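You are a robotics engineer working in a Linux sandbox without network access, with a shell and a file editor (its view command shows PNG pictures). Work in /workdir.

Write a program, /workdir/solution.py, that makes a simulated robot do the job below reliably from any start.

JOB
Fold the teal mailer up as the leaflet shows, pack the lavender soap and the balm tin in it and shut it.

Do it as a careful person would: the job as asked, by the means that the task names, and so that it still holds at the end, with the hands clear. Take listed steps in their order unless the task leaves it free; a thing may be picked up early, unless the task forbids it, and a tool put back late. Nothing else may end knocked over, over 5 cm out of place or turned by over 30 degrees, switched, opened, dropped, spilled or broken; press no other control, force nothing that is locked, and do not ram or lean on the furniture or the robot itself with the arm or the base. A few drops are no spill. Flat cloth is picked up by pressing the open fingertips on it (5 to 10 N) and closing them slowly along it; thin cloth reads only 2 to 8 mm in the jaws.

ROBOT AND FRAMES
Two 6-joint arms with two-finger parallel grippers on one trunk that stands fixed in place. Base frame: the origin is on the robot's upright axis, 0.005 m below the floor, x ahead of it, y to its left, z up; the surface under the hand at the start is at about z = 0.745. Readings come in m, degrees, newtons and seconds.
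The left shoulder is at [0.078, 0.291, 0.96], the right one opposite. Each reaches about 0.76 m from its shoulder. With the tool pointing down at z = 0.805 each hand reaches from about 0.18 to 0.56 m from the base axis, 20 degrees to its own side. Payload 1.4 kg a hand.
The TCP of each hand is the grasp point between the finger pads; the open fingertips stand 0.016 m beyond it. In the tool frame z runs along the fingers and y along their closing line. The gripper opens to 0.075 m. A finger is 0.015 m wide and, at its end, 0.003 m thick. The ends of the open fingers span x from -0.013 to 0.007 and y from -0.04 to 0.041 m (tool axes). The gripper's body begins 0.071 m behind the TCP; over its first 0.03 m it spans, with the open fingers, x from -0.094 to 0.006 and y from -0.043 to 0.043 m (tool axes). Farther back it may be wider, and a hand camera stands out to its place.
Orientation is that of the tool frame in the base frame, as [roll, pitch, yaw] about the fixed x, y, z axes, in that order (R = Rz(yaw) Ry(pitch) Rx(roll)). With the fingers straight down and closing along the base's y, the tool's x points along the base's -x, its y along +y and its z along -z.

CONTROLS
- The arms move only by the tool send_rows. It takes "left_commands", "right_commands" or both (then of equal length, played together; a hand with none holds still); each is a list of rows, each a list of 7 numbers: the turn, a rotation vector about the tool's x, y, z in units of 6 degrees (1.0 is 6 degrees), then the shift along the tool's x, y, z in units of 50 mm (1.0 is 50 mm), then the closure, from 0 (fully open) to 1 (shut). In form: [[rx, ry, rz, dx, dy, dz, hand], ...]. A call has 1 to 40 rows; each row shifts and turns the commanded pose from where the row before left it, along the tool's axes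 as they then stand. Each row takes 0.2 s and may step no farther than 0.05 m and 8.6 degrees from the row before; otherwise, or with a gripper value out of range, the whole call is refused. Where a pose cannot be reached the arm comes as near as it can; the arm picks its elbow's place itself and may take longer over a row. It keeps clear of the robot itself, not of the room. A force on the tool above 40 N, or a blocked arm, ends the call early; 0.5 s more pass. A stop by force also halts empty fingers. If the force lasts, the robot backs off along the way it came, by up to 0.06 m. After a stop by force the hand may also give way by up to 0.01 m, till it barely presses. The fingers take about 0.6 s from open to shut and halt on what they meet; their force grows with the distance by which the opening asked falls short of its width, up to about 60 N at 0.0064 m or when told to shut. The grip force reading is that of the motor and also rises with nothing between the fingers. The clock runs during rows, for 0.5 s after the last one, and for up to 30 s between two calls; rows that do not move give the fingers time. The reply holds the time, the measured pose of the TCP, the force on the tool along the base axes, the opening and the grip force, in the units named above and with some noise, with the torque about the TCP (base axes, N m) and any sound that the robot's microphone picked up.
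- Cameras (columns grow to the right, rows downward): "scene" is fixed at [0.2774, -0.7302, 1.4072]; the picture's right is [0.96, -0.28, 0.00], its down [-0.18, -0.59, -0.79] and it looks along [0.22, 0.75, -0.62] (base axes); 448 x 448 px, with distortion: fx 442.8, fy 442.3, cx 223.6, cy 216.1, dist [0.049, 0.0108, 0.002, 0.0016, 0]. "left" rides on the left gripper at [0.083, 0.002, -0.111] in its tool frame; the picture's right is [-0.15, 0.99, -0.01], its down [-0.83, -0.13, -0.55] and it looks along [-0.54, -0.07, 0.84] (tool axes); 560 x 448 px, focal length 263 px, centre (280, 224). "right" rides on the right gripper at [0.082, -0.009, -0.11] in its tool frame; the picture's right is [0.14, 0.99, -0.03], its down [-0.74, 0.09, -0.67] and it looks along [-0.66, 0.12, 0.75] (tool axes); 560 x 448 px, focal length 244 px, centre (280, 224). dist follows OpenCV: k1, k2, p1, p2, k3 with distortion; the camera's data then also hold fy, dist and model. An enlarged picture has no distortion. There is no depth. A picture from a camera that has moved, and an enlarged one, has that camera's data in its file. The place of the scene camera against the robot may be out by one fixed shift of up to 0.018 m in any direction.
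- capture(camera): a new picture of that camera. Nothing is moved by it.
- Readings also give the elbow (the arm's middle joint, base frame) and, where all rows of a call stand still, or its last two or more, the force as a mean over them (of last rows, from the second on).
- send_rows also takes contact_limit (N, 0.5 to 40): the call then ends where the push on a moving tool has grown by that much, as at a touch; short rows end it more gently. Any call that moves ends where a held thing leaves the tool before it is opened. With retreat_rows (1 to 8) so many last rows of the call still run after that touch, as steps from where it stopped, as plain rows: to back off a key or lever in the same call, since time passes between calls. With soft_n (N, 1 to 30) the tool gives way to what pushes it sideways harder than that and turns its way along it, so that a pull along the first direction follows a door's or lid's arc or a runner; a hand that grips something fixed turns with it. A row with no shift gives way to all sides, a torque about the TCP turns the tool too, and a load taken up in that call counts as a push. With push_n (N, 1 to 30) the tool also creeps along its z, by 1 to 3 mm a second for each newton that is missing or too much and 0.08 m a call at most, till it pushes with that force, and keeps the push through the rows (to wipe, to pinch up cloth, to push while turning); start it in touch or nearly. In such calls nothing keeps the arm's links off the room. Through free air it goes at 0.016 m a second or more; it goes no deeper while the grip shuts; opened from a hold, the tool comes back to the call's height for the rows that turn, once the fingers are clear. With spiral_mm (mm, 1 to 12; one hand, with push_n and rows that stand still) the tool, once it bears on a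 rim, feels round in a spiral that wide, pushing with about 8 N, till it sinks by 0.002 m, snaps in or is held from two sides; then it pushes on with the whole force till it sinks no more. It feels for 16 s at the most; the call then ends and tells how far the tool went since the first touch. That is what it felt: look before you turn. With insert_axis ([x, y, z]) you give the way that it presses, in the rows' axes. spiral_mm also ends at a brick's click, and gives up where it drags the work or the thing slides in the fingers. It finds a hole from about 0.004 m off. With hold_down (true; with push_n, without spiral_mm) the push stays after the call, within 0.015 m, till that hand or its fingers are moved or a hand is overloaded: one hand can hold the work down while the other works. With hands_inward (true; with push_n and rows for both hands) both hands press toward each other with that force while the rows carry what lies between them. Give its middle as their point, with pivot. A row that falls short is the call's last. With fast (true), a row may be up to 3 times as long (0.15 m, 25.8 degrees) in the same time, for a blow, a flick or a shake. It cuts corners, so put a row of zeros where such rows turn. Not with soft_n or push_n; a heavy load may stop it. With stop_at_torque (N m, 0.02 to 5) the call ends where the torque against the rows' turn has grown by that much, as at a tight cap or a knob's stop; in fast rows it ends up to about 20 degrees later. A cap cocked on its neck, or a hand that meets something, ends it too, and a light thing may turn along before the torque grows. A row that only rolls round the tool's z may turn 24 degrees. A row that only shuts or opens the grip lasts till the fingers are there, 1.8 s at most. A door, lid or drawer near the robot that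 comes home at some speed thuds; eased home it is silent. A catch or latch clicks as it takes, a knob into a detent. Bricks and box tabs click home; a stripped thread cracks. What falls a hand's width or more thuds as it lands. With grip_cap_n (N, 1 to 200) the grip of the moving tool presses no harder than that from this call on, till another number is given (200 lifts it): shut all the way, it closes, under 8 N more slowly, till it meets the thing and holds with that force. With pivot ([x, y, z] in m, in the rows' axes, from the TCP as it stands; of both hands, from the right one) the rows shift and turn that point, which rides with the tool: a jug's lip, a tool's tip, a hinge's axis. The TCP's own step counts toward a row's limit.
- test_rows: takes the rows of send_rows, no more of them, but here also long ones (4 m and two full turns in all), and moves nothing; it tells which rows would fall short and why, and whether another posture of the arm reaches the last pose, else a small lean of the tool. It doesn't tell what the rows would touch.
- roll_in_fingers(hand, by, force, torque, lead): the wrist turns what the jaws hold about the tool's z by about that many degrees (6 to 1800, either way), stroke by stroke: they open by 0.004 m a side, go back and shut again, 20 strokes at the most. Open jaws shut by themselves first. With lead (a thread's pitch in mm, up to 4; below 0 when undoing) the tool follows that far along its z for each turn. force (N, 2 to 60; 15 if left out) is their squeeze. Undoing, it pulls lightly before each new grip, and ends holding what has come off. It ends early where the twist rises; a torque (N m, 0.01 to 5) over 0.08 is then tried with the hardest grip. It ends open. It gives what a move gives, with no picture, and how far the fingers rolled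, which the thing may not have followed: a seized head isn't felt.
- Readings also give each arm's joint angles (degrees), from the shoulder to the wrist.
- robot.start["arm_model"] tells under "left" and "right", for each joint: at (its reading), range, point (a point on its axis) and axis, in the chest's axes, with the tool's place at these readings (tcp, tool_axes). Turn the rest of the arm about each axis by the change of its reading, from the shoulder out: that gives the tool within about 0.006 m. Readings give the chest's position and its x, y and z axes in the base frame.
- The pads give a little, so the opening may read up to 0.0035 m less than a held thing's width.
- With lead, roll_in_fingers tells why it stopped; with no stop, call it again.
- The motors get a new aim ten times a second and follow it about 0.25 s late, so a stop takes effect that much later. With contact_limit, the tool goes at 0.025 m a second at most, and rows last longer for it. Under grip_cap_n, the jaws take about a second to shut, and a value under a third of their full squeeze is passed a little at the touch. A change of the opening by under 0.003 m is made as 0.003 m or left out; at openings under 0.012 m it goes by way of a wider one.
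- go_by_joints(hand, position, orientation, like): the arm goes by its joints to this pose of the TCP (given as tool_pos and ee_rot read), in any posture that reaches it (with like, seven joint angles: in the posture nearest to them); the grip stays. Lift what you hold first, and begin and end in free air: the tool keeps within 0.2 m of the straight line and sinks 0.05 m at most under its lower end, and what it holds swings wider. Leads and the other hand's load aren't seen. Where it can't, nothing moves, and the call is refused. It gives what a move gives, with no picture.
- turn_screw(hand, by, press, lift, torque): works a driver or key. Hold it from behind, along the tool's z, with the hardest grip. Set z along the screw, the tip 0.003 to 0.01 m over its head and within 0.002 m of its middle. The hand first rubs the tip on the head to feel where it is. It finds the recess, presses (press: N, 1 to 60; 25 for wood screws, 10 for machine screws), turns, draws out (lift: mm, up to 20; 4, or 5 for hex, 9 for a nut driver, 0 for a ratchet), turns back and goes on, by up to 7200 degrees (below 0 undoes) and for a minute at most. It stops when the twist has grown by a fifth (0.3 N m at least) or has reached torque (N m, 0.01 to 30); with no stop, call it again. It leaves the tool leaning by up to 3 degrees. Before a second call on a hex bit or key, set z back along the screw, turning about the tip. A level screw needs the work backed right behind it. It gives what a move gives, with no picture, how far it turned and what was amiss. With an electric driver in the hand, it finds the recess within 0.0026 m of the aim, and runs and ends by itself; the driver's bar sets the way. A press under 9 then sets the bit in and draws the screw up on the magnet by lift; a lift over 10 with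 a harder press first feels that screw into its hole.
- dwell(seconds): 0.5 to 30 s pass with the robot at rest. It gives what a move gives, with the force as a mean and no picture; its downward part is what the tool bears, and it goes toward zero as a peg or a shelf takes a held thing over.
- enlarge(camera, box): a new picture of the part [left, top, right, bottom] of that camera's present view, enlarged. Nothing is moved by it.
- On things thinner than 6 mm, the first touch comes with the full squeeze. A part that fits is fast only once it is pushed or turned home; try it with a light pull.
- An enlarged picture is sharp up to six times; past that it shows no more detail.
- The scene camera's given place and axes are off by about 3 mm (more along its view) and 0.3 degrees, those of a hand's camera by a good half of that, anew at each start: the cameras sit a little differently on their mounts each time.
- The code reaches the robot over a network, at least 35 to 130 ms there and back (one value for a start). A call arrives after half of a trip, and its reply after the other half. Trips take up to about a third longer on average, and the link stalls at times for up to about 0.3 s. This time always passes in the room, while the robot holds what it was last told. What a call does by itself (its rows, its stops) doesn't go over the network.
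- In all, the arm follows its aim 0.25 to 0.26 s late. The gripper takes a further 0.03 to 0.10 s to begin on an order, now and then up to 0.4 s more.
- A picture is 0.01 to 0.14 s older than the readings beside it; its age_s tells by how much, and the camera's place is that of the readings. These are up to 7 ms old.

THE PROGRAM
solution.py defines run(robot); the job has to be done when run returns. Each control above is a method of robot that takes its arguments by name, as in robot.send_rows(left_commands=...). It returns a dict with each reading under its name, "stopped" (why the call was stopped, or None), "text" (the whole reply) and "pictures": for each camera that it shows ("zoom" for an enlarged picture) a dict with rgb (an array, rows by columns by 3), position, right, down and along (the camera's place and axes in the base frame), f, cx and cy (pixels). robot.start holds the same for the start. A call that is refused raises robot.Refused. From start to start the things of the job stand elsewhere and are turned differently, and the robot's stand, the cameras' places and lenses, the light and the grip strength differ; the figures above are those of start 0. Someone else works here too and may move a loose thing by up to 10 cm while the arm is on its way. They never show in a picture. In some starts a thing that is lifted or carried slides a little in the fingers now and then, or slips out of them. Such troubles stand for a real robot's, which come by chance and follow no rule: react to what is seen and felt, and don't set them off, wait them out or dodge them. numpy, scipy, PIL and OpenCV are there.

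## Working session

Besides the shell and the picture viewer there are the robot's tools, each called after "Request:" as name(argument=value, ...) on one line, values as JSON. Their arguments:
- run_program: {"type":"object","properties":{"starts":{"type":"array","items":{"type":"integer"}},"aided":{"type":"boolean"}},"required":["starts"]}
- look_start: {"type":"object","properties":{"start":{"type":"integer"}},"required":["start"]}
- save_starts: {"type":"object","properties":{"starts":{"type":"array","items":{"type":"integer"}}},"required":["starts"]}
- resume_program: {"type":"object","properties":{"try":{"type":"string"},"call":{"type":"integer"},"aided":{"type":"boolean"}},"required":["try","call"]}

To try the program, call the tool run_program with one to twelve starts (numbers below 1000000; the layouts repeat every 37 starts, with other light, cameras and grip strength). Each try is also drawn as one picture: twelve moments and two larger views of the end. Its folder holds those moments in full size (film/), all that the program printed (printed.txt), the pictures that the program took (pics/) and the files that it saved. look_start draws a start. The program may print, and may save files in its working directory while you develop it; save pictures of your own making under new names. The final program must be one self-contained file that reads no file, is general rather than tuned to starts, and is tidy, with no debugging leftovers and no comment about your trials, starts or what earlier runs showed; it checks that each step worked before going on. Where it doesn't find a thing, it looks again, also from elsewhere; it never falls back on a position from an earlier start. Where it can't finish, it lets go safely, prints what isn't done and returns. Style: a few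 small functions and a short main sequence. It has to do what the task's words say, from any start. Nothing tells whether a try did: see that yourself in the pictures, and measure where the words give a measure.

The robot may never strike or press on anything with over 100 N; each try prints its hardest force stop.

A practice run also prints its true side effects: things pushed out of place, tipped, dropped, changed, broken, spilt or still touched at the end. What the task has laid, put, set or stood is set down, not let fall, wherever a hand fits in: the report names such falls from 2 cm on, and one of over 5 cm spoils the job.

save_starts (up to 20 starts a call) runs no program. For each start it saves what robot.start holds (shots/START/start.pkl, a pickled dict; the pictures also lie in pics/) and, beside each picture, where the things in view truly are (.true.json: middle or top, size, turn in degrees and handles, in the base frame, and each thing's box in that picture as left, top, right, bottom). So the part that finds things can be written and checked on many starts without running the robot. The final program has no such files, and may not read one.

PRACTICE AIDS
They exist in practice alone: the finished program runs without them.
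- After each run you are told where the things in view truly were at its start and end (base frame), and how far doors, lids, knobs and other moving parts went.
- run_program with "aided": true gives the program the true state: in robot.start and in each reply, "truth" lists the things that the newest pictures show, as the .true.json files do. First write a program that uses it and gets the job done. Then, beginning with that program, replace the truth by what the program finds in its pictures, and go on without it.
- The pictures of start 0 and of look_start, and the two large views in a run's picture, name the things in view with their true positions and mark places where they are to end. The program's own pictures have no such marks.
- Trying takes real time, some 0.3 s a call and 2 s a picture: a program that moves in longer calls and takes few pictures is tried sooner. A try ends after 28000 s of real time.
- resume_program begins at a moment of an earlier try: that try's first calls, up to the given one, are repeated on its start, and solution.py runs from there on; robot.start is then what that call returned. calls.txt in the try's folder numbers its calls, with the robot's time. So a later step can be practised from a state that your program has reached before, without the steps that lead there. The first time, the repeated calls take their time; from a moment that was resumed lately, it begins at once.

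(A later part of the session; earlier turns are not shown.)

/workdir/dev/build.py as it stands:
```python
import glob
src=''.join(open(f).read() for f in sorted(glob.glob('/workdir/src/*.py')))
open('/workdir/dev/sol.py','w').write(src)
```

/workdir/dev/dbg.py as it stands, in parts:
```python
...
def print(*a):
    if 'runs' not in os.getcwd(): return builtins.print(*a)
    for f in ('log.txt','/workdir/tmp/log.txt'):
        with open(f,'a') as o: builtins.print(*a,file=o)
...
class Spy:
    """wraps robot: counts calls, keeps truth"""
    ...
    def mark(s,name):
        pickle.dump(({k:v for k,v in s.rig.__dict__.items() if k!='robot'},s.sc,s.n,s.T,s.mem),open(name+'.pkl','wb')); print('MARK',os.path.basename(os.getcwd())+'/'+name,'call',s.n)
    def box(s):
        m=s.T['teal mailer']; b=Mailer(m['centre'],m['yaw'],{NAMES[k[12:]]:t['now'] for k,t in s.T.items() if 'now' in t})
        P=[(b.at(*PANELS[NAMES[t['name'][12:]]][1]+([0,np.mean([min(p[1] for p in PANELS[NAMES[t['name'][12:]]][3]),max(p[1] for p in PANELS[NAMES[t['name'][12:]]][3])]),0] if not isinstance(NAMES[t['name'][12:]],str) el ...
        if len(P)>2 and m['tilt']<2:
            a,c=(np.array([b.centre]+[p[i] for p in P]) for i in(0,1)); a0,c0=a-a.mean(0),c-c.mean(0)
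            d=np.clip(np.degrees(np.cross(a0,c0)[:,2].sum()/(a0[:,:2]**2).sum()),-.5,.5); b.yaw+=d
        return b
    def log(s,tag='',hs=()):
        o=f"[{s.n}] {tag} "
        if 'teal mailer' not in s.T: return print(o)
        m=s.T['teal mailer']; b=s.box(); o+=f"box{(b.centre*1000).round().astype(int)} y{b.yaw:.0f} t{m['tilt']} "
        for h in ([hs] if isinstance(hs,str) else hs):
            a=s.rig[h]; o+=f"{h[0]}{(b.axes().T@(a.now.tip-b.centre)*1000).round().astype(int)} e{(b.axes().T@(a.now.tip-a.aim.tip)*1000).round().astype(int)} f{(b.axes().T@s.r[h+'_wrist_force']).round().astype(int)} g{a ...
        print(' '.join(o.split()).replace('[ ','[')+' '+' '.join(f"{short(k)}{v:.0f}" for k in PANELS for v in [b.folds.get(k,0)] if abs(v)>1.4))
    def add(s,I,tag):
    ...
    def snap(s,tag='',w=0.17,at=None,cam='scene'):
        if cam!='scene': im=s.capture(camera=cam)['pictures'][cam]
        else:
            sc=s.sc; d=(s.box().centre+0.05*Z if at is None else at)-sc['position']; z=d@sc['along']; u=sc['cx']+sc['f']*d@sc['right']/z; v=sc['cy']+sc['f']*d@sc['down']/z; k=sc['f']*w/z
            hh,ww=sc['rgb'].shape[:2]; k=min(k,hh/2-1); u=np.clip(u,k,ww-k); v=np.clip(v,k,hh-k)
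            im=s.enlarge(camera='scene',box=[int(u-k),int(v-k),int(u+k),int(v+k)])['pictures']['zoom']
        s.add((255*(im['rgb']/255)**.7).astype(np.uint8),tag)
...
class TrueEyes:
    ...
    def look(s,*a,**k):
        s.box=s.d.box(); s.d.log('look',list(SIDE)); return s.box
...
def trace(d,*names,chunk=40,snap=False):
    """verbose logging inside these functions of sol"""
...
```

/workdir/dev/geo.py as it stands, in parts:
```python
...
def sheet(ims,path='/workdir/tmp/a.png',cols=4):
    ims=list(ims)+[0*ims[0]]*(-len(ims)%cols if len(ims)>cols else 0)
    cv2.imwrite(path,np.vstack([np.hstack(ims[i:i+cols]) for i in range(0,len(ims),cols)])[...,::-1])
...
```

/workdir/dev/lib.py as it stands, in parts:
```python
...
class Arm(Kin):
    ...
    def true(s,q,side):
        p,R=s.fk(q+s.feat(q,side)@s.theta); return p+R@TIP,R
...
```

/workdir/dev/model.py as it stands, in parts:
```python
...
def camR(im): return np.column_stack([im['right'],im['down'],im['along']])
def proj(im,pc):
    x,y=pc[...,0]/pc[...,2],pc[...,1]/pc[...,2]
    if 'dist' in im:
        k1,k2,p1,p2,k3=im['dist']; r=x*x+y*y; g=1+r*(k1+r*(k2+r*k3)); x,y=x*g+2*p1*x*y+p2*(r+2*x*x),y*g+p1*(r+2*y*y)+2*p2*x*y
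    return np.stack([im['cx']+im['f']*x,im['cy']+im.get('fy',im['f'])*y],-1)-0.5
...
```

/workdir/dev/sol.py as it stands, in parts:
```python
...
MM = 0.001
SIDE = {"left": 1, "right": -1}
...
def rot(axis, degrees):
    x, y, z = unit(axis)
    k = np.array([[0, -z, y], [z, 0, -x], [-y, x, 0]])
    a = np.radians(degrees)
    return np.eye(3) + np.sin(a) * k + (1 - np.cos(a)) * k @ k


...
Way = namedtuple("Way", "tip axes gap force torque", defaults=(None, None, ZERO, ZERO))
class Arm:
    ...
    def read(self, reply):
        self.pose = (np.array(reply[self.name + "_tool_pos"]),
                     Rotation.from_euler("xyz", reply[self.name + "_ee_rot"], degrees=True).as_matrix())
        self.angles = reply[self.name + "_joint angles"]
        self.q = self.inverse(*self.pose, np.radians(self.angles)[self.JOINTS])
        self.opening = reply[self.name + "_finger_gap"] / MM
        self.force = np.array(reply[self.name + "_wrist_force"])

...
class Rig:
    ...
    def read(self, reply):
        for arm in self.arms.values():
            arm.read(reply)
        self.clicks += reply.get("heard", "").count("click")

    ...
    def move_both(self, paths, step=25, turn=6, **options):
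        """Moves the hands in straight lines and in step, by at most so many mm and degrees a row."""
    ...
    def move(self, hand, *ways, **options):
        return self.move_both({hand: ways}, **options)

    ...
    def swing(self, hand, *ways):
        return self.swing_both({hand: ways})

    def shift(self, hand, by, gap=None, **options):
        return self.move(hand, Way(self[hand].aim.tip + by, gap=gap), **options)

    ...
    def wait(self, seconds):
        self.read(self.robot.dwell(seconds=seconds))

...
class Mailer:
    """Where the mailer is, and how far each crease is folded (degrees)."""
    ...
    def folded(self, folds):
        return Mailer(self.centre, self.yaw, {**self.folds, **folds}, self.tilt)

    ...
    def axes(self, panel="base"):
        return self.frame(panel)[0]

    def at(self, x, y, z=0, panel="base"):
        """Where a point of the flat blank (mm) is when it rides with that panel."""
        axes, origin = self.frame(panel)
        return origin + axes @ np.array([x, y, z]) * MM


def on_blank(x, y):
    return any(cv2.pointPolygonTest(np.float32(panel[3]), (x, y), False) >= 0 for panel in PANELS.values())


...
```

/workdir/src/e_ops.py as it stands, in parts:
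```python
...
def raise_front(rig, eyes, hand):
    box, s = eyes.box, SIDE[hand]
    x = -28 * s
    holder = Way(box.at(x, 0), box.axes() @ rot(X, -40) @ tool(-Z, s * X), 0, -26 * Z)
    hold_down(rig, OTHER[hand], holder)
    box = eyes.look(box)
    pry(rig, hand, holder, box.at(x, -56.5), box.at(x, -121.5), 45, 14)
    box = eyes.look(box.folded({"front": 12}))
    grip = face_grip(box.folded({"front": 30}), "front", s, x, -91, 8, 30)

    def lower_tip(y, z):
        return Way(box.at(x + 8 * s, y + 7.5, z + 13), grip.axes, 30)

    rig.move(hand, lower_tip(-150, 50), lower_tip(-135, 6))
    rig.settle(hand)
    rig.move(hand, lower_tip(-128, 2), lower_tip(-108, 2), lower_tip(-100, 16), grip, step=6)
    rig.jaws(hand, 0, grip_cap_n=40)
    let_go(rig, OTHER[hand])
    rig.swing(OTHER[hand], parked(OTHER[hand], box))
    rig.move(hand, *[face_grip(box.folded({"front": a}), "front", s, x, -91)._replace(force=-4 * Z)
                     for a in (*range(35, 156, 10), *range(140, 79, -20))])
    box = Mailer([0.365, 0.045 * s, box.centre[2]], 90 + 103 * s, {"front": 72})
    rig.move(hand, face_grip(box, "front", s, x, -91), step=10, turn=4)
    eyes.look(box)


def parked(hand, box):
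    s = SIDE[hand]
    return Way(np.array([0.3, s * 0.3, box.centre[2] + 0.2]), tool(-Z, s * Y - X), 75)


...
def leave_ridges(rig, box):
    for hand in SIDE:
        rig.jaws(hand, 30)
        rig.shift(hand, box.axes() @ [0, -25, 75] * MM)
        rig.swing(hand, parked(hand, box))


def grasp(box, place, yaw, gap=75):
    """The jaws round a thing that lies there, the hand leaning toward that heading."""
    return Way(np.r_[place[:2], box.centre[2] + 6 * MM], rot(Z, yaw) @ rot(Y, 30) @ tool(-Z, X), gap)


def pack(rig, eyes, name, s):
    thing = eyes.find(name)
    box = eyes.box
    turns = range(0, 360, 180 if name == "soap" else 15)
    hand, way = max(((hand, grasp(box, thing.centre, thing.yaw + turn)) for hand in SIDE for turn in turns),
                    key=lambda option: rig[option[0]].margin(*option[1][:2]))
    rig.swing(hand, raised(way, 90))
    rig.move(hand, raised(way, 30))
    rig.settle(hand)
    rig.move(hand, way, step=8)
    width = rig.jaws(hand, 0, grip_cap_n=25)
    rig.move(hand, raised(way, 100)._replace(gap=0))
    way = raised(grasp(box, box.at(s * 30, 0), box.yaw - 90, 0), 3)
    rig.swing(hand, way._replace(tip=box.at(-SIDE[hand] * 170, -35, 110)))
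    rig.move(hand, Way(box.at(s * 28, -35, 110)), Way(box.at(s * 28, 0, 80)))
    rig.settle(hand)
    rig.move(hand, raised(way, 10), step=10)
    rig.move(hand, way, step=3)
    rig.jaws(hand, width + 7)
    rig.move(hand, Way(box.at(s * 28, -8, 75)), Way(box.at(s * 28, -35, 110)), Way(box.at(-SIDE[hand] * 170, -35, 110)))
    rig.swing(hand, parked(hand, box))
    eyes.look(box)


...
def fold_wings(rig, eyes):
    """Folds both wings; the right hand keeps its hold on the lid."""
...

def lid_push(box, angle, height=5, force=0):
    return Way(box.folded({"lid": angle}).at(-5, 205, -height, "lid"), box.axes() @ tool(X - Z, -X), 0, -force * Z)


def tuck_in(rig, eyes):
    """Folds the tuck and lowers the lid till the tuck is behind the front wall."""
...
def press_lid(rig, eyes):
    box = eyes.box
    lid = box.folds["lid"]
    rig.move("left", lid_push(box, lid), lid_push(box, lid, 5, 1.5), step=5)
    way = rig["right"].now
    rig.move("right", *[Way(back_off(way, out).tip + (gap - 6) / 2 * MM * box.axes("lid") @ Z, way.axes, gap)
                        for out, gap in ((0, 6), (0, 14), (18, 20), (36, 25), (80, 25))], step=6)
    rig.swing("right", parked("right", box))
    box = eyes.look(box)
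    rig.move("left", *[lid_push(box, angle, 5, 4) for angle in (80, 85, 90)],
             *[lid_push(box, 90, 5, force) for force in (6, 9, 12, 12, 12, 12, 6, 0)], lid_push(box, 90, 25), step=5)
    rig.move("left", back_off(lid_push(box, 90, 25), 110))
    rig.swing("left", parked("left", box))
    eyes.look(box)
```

View /workdir/tmp/sheet0.png

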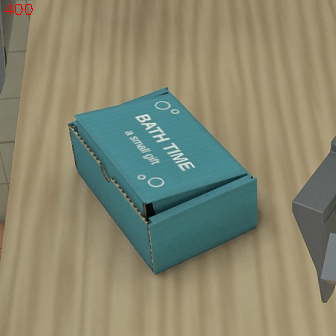

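```bash
cd /workdir && python3 - <<'E'
s=open('src/e_ops.py').read()
s=s.replace('''def lid_push(box, angle, height=5, force=0):
    return Way(box.folded({"lid": angle}).at(-5, 205, -height, "lid")''','''def lid_push(box, angle, height=5, force=0, reach=84):
    return Way(box.folded({"lid": angle}).at(-5, 121.4 + reach, -height, "lid")''')
s=s.replace('''    rig.move("left", lid_push(box, lid), lid_push(box, lid, 5, 1.5), step=5)
''','''    rig.move("left", lid_push(box, lid, 25, 0, 15))
    rig.move("left", *[lid_push(box, lid, 5, force, 15) for force in (0, 5, 10)], step=5)
''')
s=s.replace('''    box = eyes.look(box)
    rig.move("left", *[lid_push(box, angle, 5, 4)''','''    box = eyes.look(box)
    rig.move("left", lid_push(box, lid, 5, 0, 15), lid_push(box, lid, 25, 0, 15), lid_push(box, lid, 25))
    rig.move("left", *[lid_push(box, angle, 5, 4)''')
s=s.replace("(0, 6), (0, 14), (18, 20)","(0, 6), (0, 14), (0, 14), (0, 14), (18, 20)")
s=s.replace('''    return Way(np.r_[place[:2], box.centre[2] + 6 * MM], rot(Z, yaw)''','''    return Way(np.r_[place[:2], box.centre[2] + 7 * MM] + rot(Z, yaw) @ X * ahead * MM, rot(Z, yaw)''').replace("def grasp(box, place, yaw, gap=75):","def grasp(box, place, yaw, gap=75, ahead=0):")
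s=s.replace("grasp(box, thing.centre, thing.yaw + turn))","grasp(box, thing.centre, thing.yaw + turn, 75, 6 * (name == 'soap')))").replace("box.at(s * 30, 0), box.yaw","box.at(s * 30, 6), box.yaw").replace("box.at(s * 28, 0, 80)","box.at(s * 28, 4, 80)")
open('src/e_ops.py','w').write(s)
s=open('dev/dbg.py').read()
s=s.replace('''        print(' '.join(o.split())''','''        for t in s.r.get('truth') or []:
            if t['name'] in('lavender soap','balm tin') and np.linalg.norm(t['centre']-b.centre)<.12: o+=t['name'].split()[1]+str((b.axes().T@(t['centre']-b.centre)*1000).round().astype(int))+' '
        print(' '.join(o.split())''')
open('dev/dbg.py','w').write(s)
E
python3 dev/build.py; cat > solution.py <<'E'
import sys; sys.path.insert(0,'/workdir/dev')
from dbg import *
def run(robot):
    d=Spy(robot,'062_start0/a'); rig=d.rig; eyes=TrueEyes(d); box=eyes.look()
    rig.move_both({h:[rig[h].aim] for h in SIDE})
    leave_ridges(rig,box); eyes.look()
    sol.pack(rig,eyes,'tin',-1); sol.pack(rig,eyes,'soap',1); rig.shift('right',.15*X-.1*Y); d.capture(camera='scene'); d.snap(); rig.swing('right',parked('right',box)); d.mark('a')
    trace(d,'press_lid')
    fold_wings(rig,eyes); d.mark('b')
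    sol.tuck_in(rig,eyes); d.mark('c'); sol.press_lid(rig,eyes); rig.shift('right',.15*X-.1*Y); rig.wait(20); d.log('end'); d.snap()
E
```

```text
(no output)
```

Request:
resume_program(try="062_start0", call=284, aided=true)

```text
start 0: the program ran to its end; ended at 748 s after 98 calls; force stops 0; side effects: none; picture: runs/079_start0/film.png
truly, at the start (base frame, m): teal mailer middle [0.424, 0.087, 0.747], turned 111.0 degrees; lavender soap middle [0.304, -0.266, 0.756], turned 176.0 degrees; teal mailer inside top [0.421, 0.086, 0.748], turned 111.0 degrees; balm tin middle [0.436, 0.391, 0.754], turned -72.0 degrees; teal mailer right back ear middle [0.304, 0.159, 0.747], turned to 0.0 degrees (shut 90.0, open 0.0); teal mailer right lid wing middle [0.224, 0.119, 0.747], turned to 0.0 degrees (shut 90.0, open 0.0); teal mailer right outer wall middle [0.382, 0.201, 0.747], turned to -0.0 degrees (shut 90.0, open 0.0); teal mailer right wall top middle [0.369, 0.234, 0.747], turned to 0.0 degrees (shut 90.0, open 0.0); teal mailer back wall middle [0.341, 0.056, 0.747], turned to -0.0 degrees (shut 90.0, open 0.0); teal mailer left lid wing middle [0.295, -0.07, 0.747], turned to 0.0 degrees (shut 90.0, open 0.0); teal mailer right inner wall middle [0.357, 0.267, 0.747], turned to 0.0 degrees (shut 90.0, open 0.0); teal mailer lid middle [0.259, 0.025, 0.747], turned to -0.0 degrees (shut 90.0, open 0.0); teal mailer tuck flap middle [0.181, -0.005, 0.747], turned to -0.0 degrees (shut 90.0, open 0.0); teal mailer left back ear middle [0.381, -0.047, 0.747], turned to 0.0 degrees (shut 90.0, open 0.0); teal mailer right front ear middle [0.468, 0.221, 0.747], turned to -0.0 degrees (shut 90.0, open 0.0); teal mailer front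 wall middle [0.507, 0.119, 0.747], turned to 0.0 degrees (shut 90.0, open 0.0)
truly, at the end (base frame, m): teal mailer middle [0.387, -0.005, 0.747], turned -68.0 degrees; teal mailer left wall top middle [0.355, 0.074, 0.812], turned to 88.6 degrees (shut 90.0, open 0.0); teal mailer left outer wall middle [0.354, 0.077, 0.78], turned to 89.6 degrees (shut 90.0, open 0.0); teal mailer left inner wall middle [0.357, 0.071, 0.78], turned to 90.8 degrees (shut 90.0, open 0.0); teal mailer left lid wing middle [0.36, 0.065, 0.786], turned to 95.0 degrees (shut 90.0, open 0.0); teal mailer left front ear middle [0.326, 0.062, 0.778], turned to 89.5 degrees (shut 90.0, open 0.0); teal mailer right wall top middle [0.42, -0.084, 0.812], turned to 86.0 degrees (shut 90.0, open 0.0); teal mailer lid middle [0.388, -0.005, 0.81], turned to 91.2 degrees (shut 90.0, open 0.0); teal mailer right outer wall middle [0.421, -0.087, 0.78], turned to 89.6 degrees (shut 90.0, open 0.0); teal mailer back wall middle [0.439, 0.016, 0.78], turned to 91.2 degrees (shut 90.0, open 0.0); teal mailer right inner wall middle [0.418, -0.08, 0.78], turned to 93.4 degrees (shut 90.0, open 0.0); leaflet middle [0.759, -0.21, 0.878], turned -90.0 degrees; teal mailer right lid wing middle [0.415, -0.07, 0.786], turned to 103.3 degrees (shut 90.0, open 0.0); teal mailer tuck flap middle [0.337, -0.025, 0.778], turned to 88.4 degrees (shut 90.0, open 0.0); teal mailer front wall middle [0.335, -0.026, 0.779], turned to 89.2 degrees (shut 90.0, open 0.0)
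truly, parts that move: teal mailer right back ear turns from 90 (shut) to 0 (open) degrees: 0 at the start, 0 to 0 on the way, 0 at the end; teal mailer right lid wing turns from 90 (shut) to 0 (open) degrees: 0 at the start, 0 to 172 on the way, 103.3 at the end; teal mailer right outer wall turns from 90 (shut) to 0 (open) degrees: -0 at the start, -0 to 89.6 on the way, 89.6 at the end; teal mailer right wall top turns from 90 (shut) to 0 (open) degrees: 0 at the start, 0 to 86 on the way, 86 at the end; teal mailer back wall turns from 90 (shut) to 0 (open) degrees: -0 at the start, -0 to 91.2 on the way, 91.2 at the end; teal mailer left lid wing turns from 90 (shut) to 0 (open) degrees: 0 at the start, 0 to 172 on the way, 95 at the end; teal mailer right inner wall turns from 90 (shut) to 0 (open) degrees: 0 at the start, 0 to 93.6 on the way, 93.4 at the end; teal mailer lid turns from 90 (shut) to 0 (open) degrees: -0 at the start, -3.5 to 91.2 on the way, 91.2 at the end
```

```bash
cd /workdir && sed -E 's/ (fe|be|o|t|i)[+-][0-9]+//g' tmp/log.txt
```

```text
[287] look box[372 -8 747] y-88 t0 l[-85 26 14] e[4 -8 -3] f[1 -2 10] g9.0 r[85 23 15] e[0 -2 2] f[0 -2 6] g11.6 F88 B88 L-4
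[294] look box[372 -12 747] y-86 t0 l[-317 -50 201] e[0 -2 1] f[0 0 -1] g74.5 r[282 -93 199] e[0 1 -1] f[0 -1 0] g74.5 F89 B89 L-3
[313] look box[370 -7 747] y-87 t0 l[-310 -55 198] e[0 0 -2] f[0 -2 -1] g75.1 r[288 -87 200] e[-1 -2 0] f[0 0 -1] g74.5 F89 B89 L-3
[331] look box[369 -11 747] y-86 t0 l[-315 -48 199] e[0 -2 -1] f[0 -1 -1] g75.1 r[283 -85 199] e[0 4 -1] f[0 -1 0] g75.1 soap[30 4 12] F89 B89 L-3
MARK 079_start0/a call 335
[338] look box[369 -12 747] y-86 t0 l[-50 65 150] e[-1 1 -6] f[-1 0 2] g2.0 r[281 -89 198] e[-1 1 -2] f[0 1 1] g75.1 soap[29 5 12] tin[-33 5 10] F89 B89 L-4
[339] look box[385 -5 747] y-80 t0 l[-53 57 151] e[1 -7 1] f[1 0 2] g2.0 r[275 -132 198] e[-1 2 -2] f[0 2 1] g75.1 soap[30 4 13] tin[-33 5 11] F89 B89 L2
[352] look box[382 -4 747] y-81 t0 l[-311 -34 199] e[2 1 -1] f[1 2 0] g75.1 r[55 52 127] e[2 -7 -6] f[1 -2 0] g5.5 soap[30 4 12] tin[-32 5 10] F89 B91 w+172
[353] look box[391 -1 748] y-92 t1 l[-298 -105 198] e[-1 -1 -1] f[0 1 0] g75.1 r[54 47 127] e[0 -4 1] f[1 1 2] g5.5 soap[31 4 12] tin[-32 4 11] F89 B91 L4 w+172
MARK 079_start0/b call 364
[365] look box[397 1 747] y-70 t0 l[-314 10 200] e[0 0 -1] f[0 2 1] g75.1 r[52 46 126] e[-2 5 2] f[0 -1 1] g5.5 soap[28 -6 12] tin[-36 -6 10] F90 B91 L4 w+172 w-95
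[367] look box[394 0 747] y-70 t0 l[-314 17 200] e[0 0 -1] f[1 1 0] g75.1 r[54 10 108] e[1 -4 0] f[0 -2 11] g5.5 soap[28 -5 12] tin[-35 -6 10] F90 B91 L39 w+172 w-95
[371] look box[392 -2 747] y-68 t0 l[-11 -6 115] e[-5 5 -6] f[-2 -1 0] g0.0 r[52 -8 77] e[-1 -4 -3] f[2 -1 7] g5.5 soap[28 -5 12] tin[-35 -5 10] F89 B91 L72 T103 w+172 w-95
MARK 079_start0/c call 371
> press_lid
[372] . box[392 -2 747] y-68 t0 l[-7 48 88] e[-2 0 -5] f[-2 -2 0] g0.0 soap[28 -5 12] tin[-35 -5 10] F89 B91 L72 T103 w+172 w-95
[373] . box[392 -2 747] y-68 t0 l[-9 53 69] e[-4 11 -5] f[0 2 7] g0.0 soap[28 -5 12] tin[-35 -5 10] F89 B91 L72 T103 w+172 w-95
[374] . box[390 -4 747] y-69 t0 r[107 -60 89] e[0 -1 -3] f[0 1 -2] g25.2 soap[27 -4 12] tin[-36 -5 10] F89 B91 L69 T103 w+103 w-95
[375] . box[390 -4 747] y-69 t0 r[242 -186 200] e[-2 4 0] f[0 0 0] g75.1 soap[27 -4 12] tin[-36 -5 10] F89 B91 L69 T104 w+103 w-95
[375] look box[390 -4 747] y-69 t0 l[-11 55 67] e[-4 10 -7] f[0 2 10] g0.0 r[242 -186 200] e[-2 4 0] f[0 0 0] g75.1 soap[27 -4 12] tin[-36 -5 10] F89 B91 L69 T104 w+103 w-95
[376] . box[387 -4 747] y-68 t0 l[-3 -15 111] e[1 0 -2] f[1 1 0] g0.0 soap[27 -5 12] tin[-36 -6 10] F89 B91 L68 T104 w+103 w-95
[377] . box[387 -5 747] y-68 t0 l[-8 -22 84] e[-3 4 -4] f[0 0 -1] g0.0 soap[27 -5 12] tin[-37 -6 10] F89 B91 L91 T88 w+103 w-95
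[378] . box[387 -5 747] y-68 t0 l[-81 -24 166] e[2 1 0] f[1 1 0] g0.0 soap[27 -5 12] tin[-37 -6 10] F89 B91 L91 T88 w+103 w-95
[379] . box[387 -5 747] y-68 t0 l[-312 39 197] e[3 4 -3] f[-1 -1 0] g74.5 soap[27 -5 12] tin[-37 -6 10] F89 B91 L91 T88 w+103 w-95
[379] look box[387 -5 747] y-68 t0 l[-312 39 197] e[3 4 -3] f[-1 -1 0] g74.5 r[240 -193 201] e[-1 -1 1] f[-1 0 -1] g75.1 soap[27 -5 12] tin[-37 -6 10] F89 B91 L91 T88 w+103 w-95
[381] end box[387 -5 747] y-68 t0 soap[27 -5 12] tin[-37 -6 10] F89 B91 L91 T88 w+103 w-95
```

View /workdir/tmp/sheet0.png

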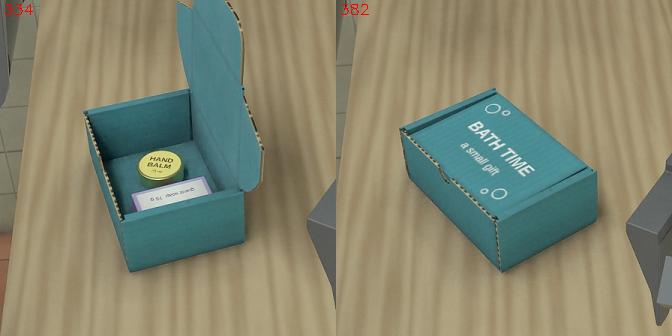

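```bash
cd /workdir && cp -r src bak/src_079
python3 - <<'E'
import json,glob,pickle,numpy as np,cv2,sys
sys.path.insert(0,'dev')
from geo import *
ims=[]
for s in range(20):
    T={}
    for f in glob.glob(f'shots/{s}/pics/*.true.json'):
        j=json.load(open(f))
        for t in (j if isinstance(j,list) else j.get('things',j.get('truth'))): T[t['name']]=t
    r=pickle.load(open(f'shots/{s}/start.pkl','rb')); sc=r['pictures']['scene']
    print(s,[(k[:12],np.round(np.array(t.get('centre',t.get('top'))[:2])*100).astype(int).tolist(),t.get('yaw')) for k,t in T.items() if not k.startswith('teal mailer ')],np.round(np.array(sc['position'])*100))
    ims.append(cv2.resize(sc['rgb'],(300,300),interpolation=cv2.INTER_AREA))
sheet(ims,cols=5)
E
```

```text
0 [('teal mailer', [42, 9], 111.0), ('lavender soa', [30, -27], 176.0), ('balm tin', [44, 39], -72.0)] [ 28. -73. 141.]
1 [('teal mailer', [44, 0], -132.0), ('lavender soa', [34, -40], 98.0), ('balm tin', [50, 25], 106.0)] [ 25.  60. 146.]
2 [('teal mailer', [40, 2], -121.0), ('lavender soa', [49, -28], -108.0), ('balm tin', [51, 29], -58.0)] [ 45.  53. 158.]
3 [('teal mailer', [25, 12], -98.0), ('lavender soa', [39, -11], -10.0), ('balm tin', [40, 42], 158.0)] [ -31. -106.  195.]
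4 [('teal mailer', [37, 0], 58.0), ('lavender soa', [34, -28], 53.0), ('balm tin', [36, 28], -57.0)] [ 20.  -3. 177.]
5 [('teal mailer', [44, 14], -132.0), ('lavender soa', [41, -21], -79.0), ('balm tin', [28, 33], -24.0)] [ 19. -80. 175.]
6 [('teal mailer', [40, -4], 164.0), ('lavender soa', [35, -38], -127.0), ('balm tin', [40, 22], -13.0)] [ 20.  63. 187.]
7 [('teal mailer', [40, 12], 166.0), ('lavender soa', [33, 46], -56.0), ('balm tin', [37, -31], 153.0)] [ 14. -69. 194.]
8 [('teal mailer', [47, 0], -131.0), ('lavender soa', [37, -32], 37.0), ('balm tin', [41, 32], -84.0)] [ 32.  63. 152.]
9 [('teal mailer', [48, 7], -70.0), ('lavender soa', [59, -21], -162.0), ('balm tin', [59, 32], 156.0)] [ 16. -51. 172.]
10 [('teal mailer', [42, 17], 57.0), ('lavender soa', [58, -10], 67.0), ('balm tin', [28, 50], -106.0)] [ 26. -67. 194.]
11 [('teal mailer', [34, -2], -104.0), ('lavender soa', [25, -33], 178.0), ('balm tin', [48, 16], -169.0)] [ 28. -75. 151.]
12 [('teal mailer', [36, 24], -145.0), ('lavender soa', [36, -12], 110.0), ('balm tin', [47, 49], 178.0)] [ 11.  43. 176.]
13 [('teal mailer', [44, 3], -37.0), ('lavender soa', [39, -24], 147.0), ('balm tin', [52, 40], -60.0)] [ 11.  64. 149.]
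14 [('teal mailer', [37, 11], -30.0), ('lavender soa', [31, -10], 63.0), ('balm tin', [30, 40], -124.0)] [-29. -40. 181.]
15 [('teal mailer', [36, 0], -127.0), ('lavender soa', [31, -36], 74.0), ('balm tin', [29, 38], -62.0)] [  13. -139.  183.]
16 [('teal mailer', [45, 0], -49.0), ('lavender soa', [51, -29], 152.0), ('balm tin', [56, 40], 72.0)] [ 37.  61. 165.]
17 [('teal mailer', [50, 7], 175.0), ('lavender soa', [30, -40], 141.0), ('balm tin', [37, 31], 39.0)] [ 27.  64. 153.]
18 [('teal mailer', [44, -18], 3.0), ('lavender soa', [40, 19], -157.0), ('balm tin', [37, -46], -112.0)] [ -14. -100.  157.]
19 [('teal mailer', [40, -10], -113.0), ('lavender soa', [36, 23], 75.0), ('balm tin', [34, -37], 57.0)] [-12. -72. 192.]
```

View /workdir/tmp/a.png

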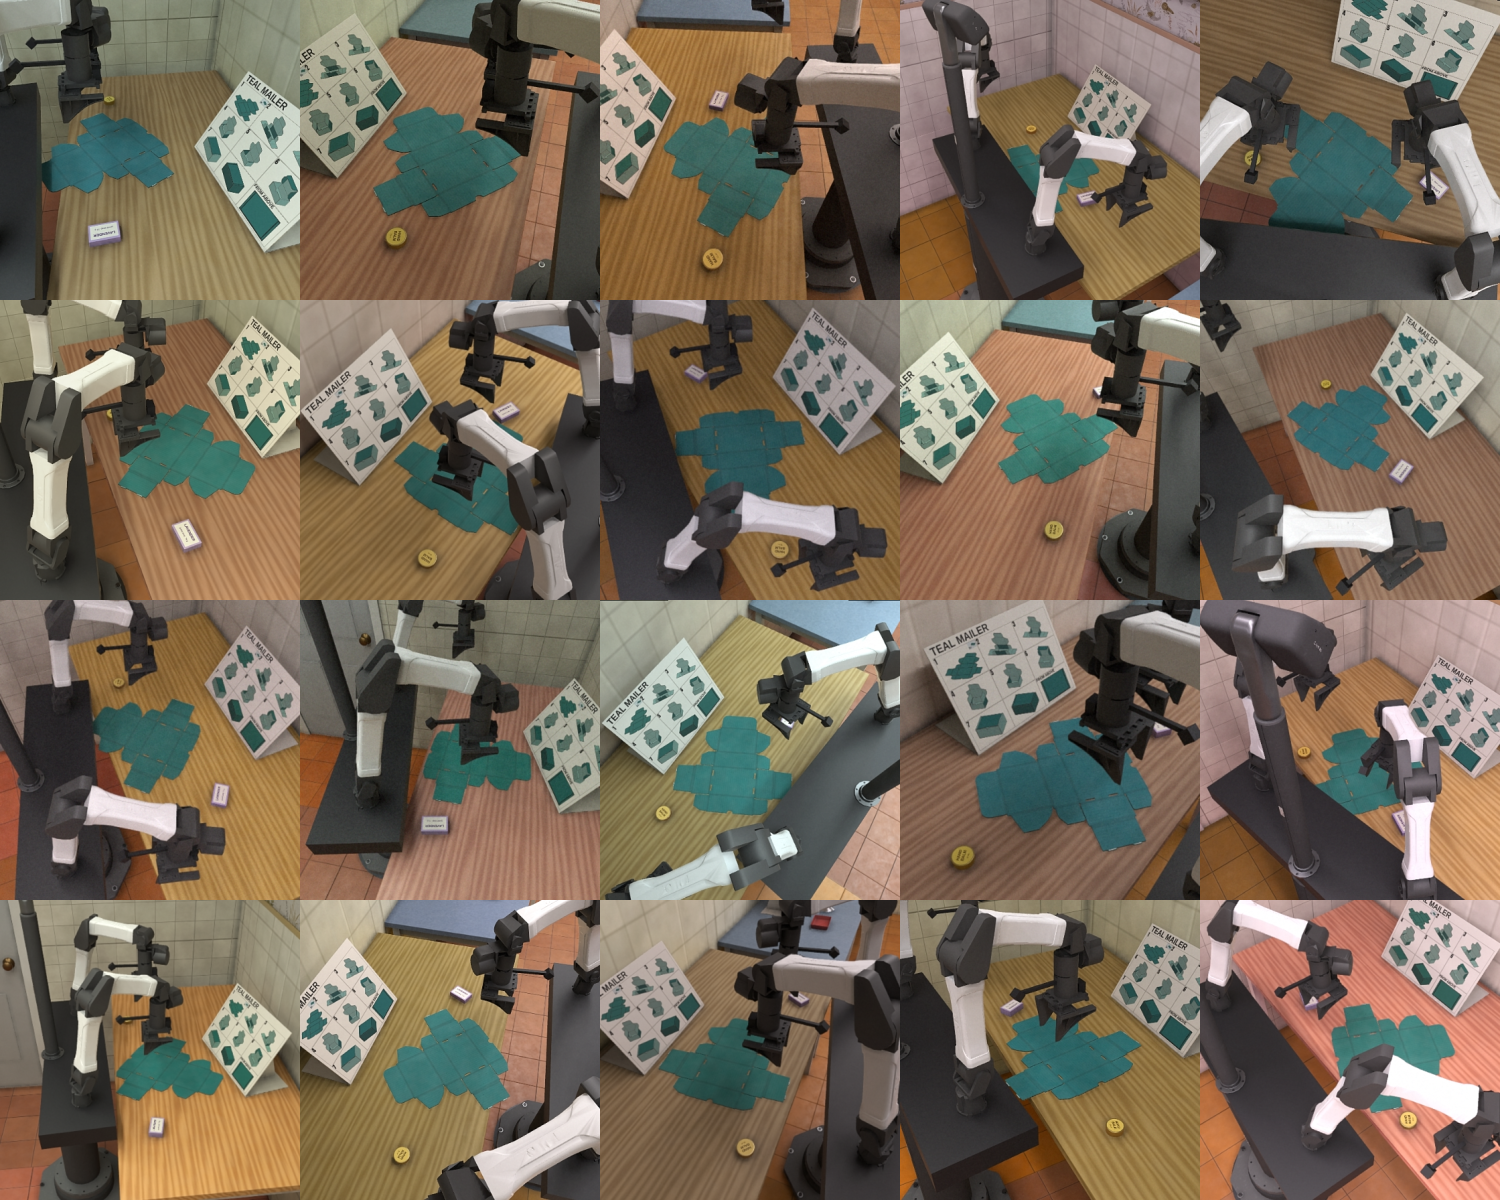

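```bash
cd /workdir && cat > dev/shots.py <<'E'
import json,glob,pickle,numpy as np
def load(s):
    T={}
    for f in glob.glob(f'/workdir/shots/{s}/pics/*.true.json'):
        j=json.load(open(f))
        for t in (j if isinstance(j,list) else j.get('things',j.get('truth'))): T[t['name']]=t
    return pickle.load(open(f'/workdir/shots/{s}/start.pkl','rb')),T
E
python3 - <<'E'
import sys
sys.path.insert(0,'dev')
from geo import *
import shots,model
ims=[]
for name in('balm tin','lavender soap'):
  for s in range(20):
    r,T=shots.load(s)
    for c,im in r['pictures'].items():
        pc=model.camR(im).T@(np.array(T[name]['centre'])-im['position']); u=model.proj(im,pc); k=int(im['f']*.06/pc[2]); h,w=im['rgb'].shape[:2]
        if pc[2]>0 and k<u[0]<w-k and k<u[1]<h-k:
            I=im['rgb'][int(u[1])-k:int(u[1])+k,int(u[0])-k:int(u[0])+k]
            if I.mean()<60: continue
            I=cv2.resize(I,(100,100),interpolation=cv2.INTER_CUBIC); cv2.putText(I,f'{s}{c[0]}',(2,12),0,.4,(0,0,255)); ims.append(I)
sheet(ims,cols=12)
E
```

```text
(no output)
```

View /workdir/tmp/a.png

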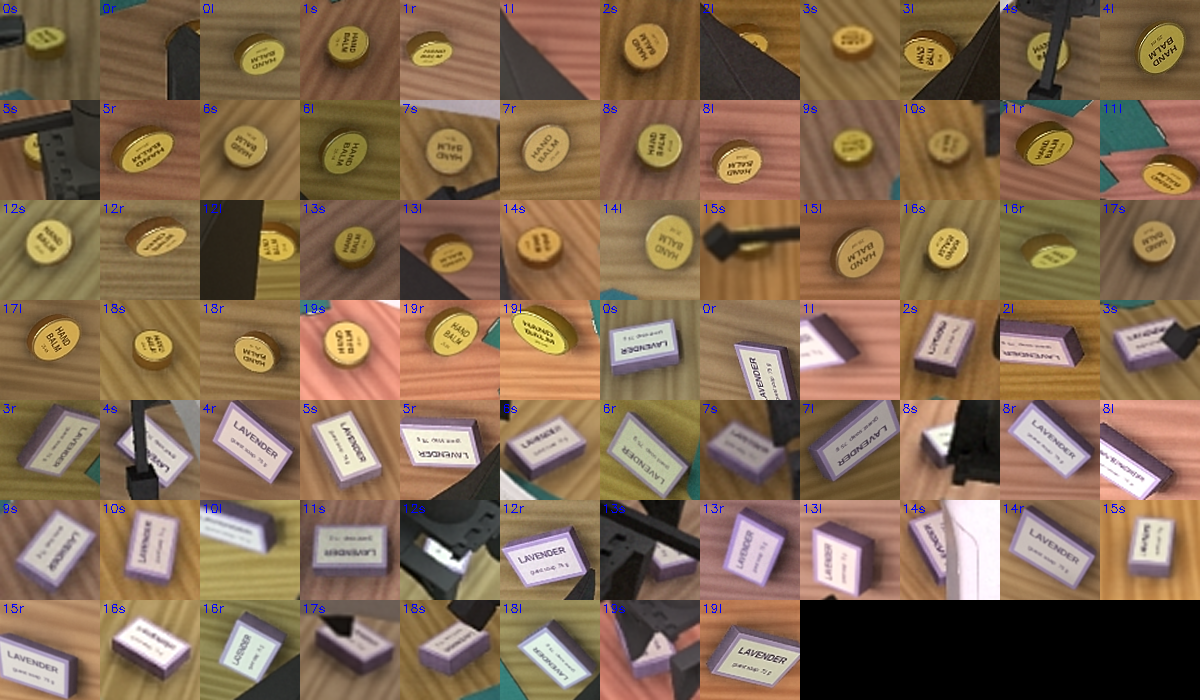

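```bash
cd /workdir && python3 - <<'E'
import sys
sys.path.insert(0,'dev')
from geo import *
import shots,model
for s in range(20):
    r,T=shots.load(s); m=T['teal mailer']; b=Mailer(m['centre'],m['yaw']); o=f'{s} '
    for c,im in r['pictures'].items():
        P=np.array([b.at(x,y) for x in range(-260,261,10) for y in range(-170,330,10)]); on=np.array([on_blank(x,y) for x in range(-260,261,10) for y in range(-170,330,10)])
        pc=(P-im['position'])@model.camR(im); u=model.proj(im,pc).astype(int); h,w=im['rgb'].shape[:2]; ok=(pc[:,2]>0)&(u>=0).all(1)&(u[:,0]<w)&(u[:,1]<h)
        I=im['rgb'][u[ok,1],u[ok,0]].astype(float); t=(I[:,1]-I[:,0])/(I[:,1]+I[:,0]+10); wv=(I[:,0]-I[:,2])/(I[:,0]+I[:,2]+10)
        o+=f"| {c[0]} {w}x{h} f{im['f']:.0f} {'D' if 'dist' in im else ' '} t{np.median(t[on[ok]&(t>.13)]):.2f} w{np.median(wv[~on[ok]&(wv>.1)&(P[ok,0]>.3)]):.2f} "
    print(o,np.round(r['left_tool_pos'],2)*100,np.round(r['right_tool_pos'],2)*100)
import glob
f=sorted(glob.glob('runs/079_start0/pics/*zoom*.json'))[0]; print(open(f).read()[:600], cv2.imread(f[:-4]+'png').shape)
E
```

```text
0 | s 448x448 f443 D t0.32 w0.23 | r 560x448 f244   t0.32 w0.27 | l 560x448 f263   t0.28 w0.25  [29. 16. 98.] [ 27.  -5. 101.]
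1 | s 448x448 f506 D t0.28 w0.30 | r 560x448 f254   t0.28 w0.24 | l 560x448 f232   t0.25 w0.27  [ 26.   8. 100.] [ 30. -13.  96.]
2 | s 448x448 f464 D t0.24 w0.42 | r 560x448 f255   t0.30 w0.49 | l 560x448 f242   t0.24 w0.48  [31. 12. 95.] [ 27. -46.  98.]
3 | s 448x448 f611 D t0.31 w0.32 | r 560x448 f253   t0.30 w0.35 | l 560x448 f224   t0.29 w0.35  [22. 61. 96.] [ 31. -37.  95.]
4 | s 448x448 f504 D t0.27 w0.26 | r 560x448 f223   t0.26 w0.29 | l 560x448 f252   t0.29 w0.31  [36. 17. 95.] [ 35. -18.  95.]
5 | s 448x448 f623 D t0.31 w0.31 | r 560x448 f236   t0.36 w0.31 | l 560x448 f258   t0.34 w0.30  [32. 24. 94.] [26. -6. 99.]
6 | s 448x448 f629 D t0.30 w0.32 | r 560x448 f238   t0.38 w0.42 | l 560x448 f254   t0.36 w0.38  [32.  7. 95.] [ 37. -27.  95.]
7 | s 448x448 f623 D t0.30 w0.38 | r 560x448 f249   t0.24 w0.35 | l 560x448 f259   t0.28 w0.34  [33. 22. 97.] [ 37. -44.  94.]
8 | s 448x448 f422 D t0.32 w0.27 | r 560x448 f232   t0.31 w0.26 | l 560x448 f239   t0.26 w0.27  [ 26.   8. 100.] [ 30. -14. 100.]
9 | s 448x448 f429 D t0.32 w0.23 | r 560x448 f259   t0.30 w0.23 | l 560x448 f229   t0.31 w0.21  [ 24.  49. 102.] [ 28. -44.  96.]
10 | s 448x448 f563 D t0.28 w0.39 | r 560x448 f251   t0.28 w0.38 | l 560x448 f225   t0.29 w0.31  [32. 34. 95.] [ 31. -37.  95.]
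11 | s 448x448 f385 D t0.38 w0.23 | r 560x448 f268   t0.36 w0.29 | l 560x448 f223   t0.34 w0.26  [35. 49. 95.] [ 34. -20.  95.]
12 | s 448x448 f407 D t0.33 w0.23 | r 560x448 f234   t0.30 w0.26 | l 560x448 f253   t0.36 w0.23  [19. 62. 96.] [27.  1. 96.]
13 | s 448x448 f582 D t0.29 w0.22 | r 560x448 f244   t0.29 w0.18 | l 560x448 f224   t0.27 w0.23  [29. 17. 99.] [32. -8. 96.]
14 | s 448x448 f534 D t0.30 w0.33 | r 560x448 f238   t0.30 w0.29 | l 560x448 f261   t0.32 w0.26  [ 32.  34. 103.] [27.  0. 94.]
15 | s 448x448 f623 D t0.36 w0.40 | r 560x448 f261   t0.30 w0.31 | l 560x448 f269   t0.25 w0.35  [ 30.  14. 102.] [ 30. -14.  95.]
16 | s 448x448 f445 D t0.29 w0.29 | r 560x448 f244   t0.33 w0.27 | l 560x448 f267   t0.24 w0.26  [31. 53. 95.] [32. -9. 95.]
17 | s 448x448 f428 D t0.29 w0.23 | r 560x448 f250   t0.31 w0.27 | l 560x448 f250   t0.33 w0.28  [31. 12. 96.] [ 30. -15. 100.]
18 | s 448x448 f625 D t0.35 w0.35 | r 560x448 f223   t0.31 w0.32 | l 560x448 f267   t0.39 w0.25  [31. 38. 95.] [ 29. -26.  98.]
19 | s 448x448 f612 D t0.28 w0.30 | r 560x448 f225   t0.32 w0.32 | l 560x448 f228   t0.36 w0.36  [27.  3. 95.] [ 27. -58.  95.]
{"position": [0.2774, -0.7302, 1.4072], "right": [0.9587, -0.2843, 0.0], "down": [-0.1759, -0.5932, -0.7856], "along": [0.2233, 0.7532, -0.6187], "f": 1241.6, "cx": 379.3, "cy": 177.0, "age_s": 0.021} (448, 448, 3)
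```

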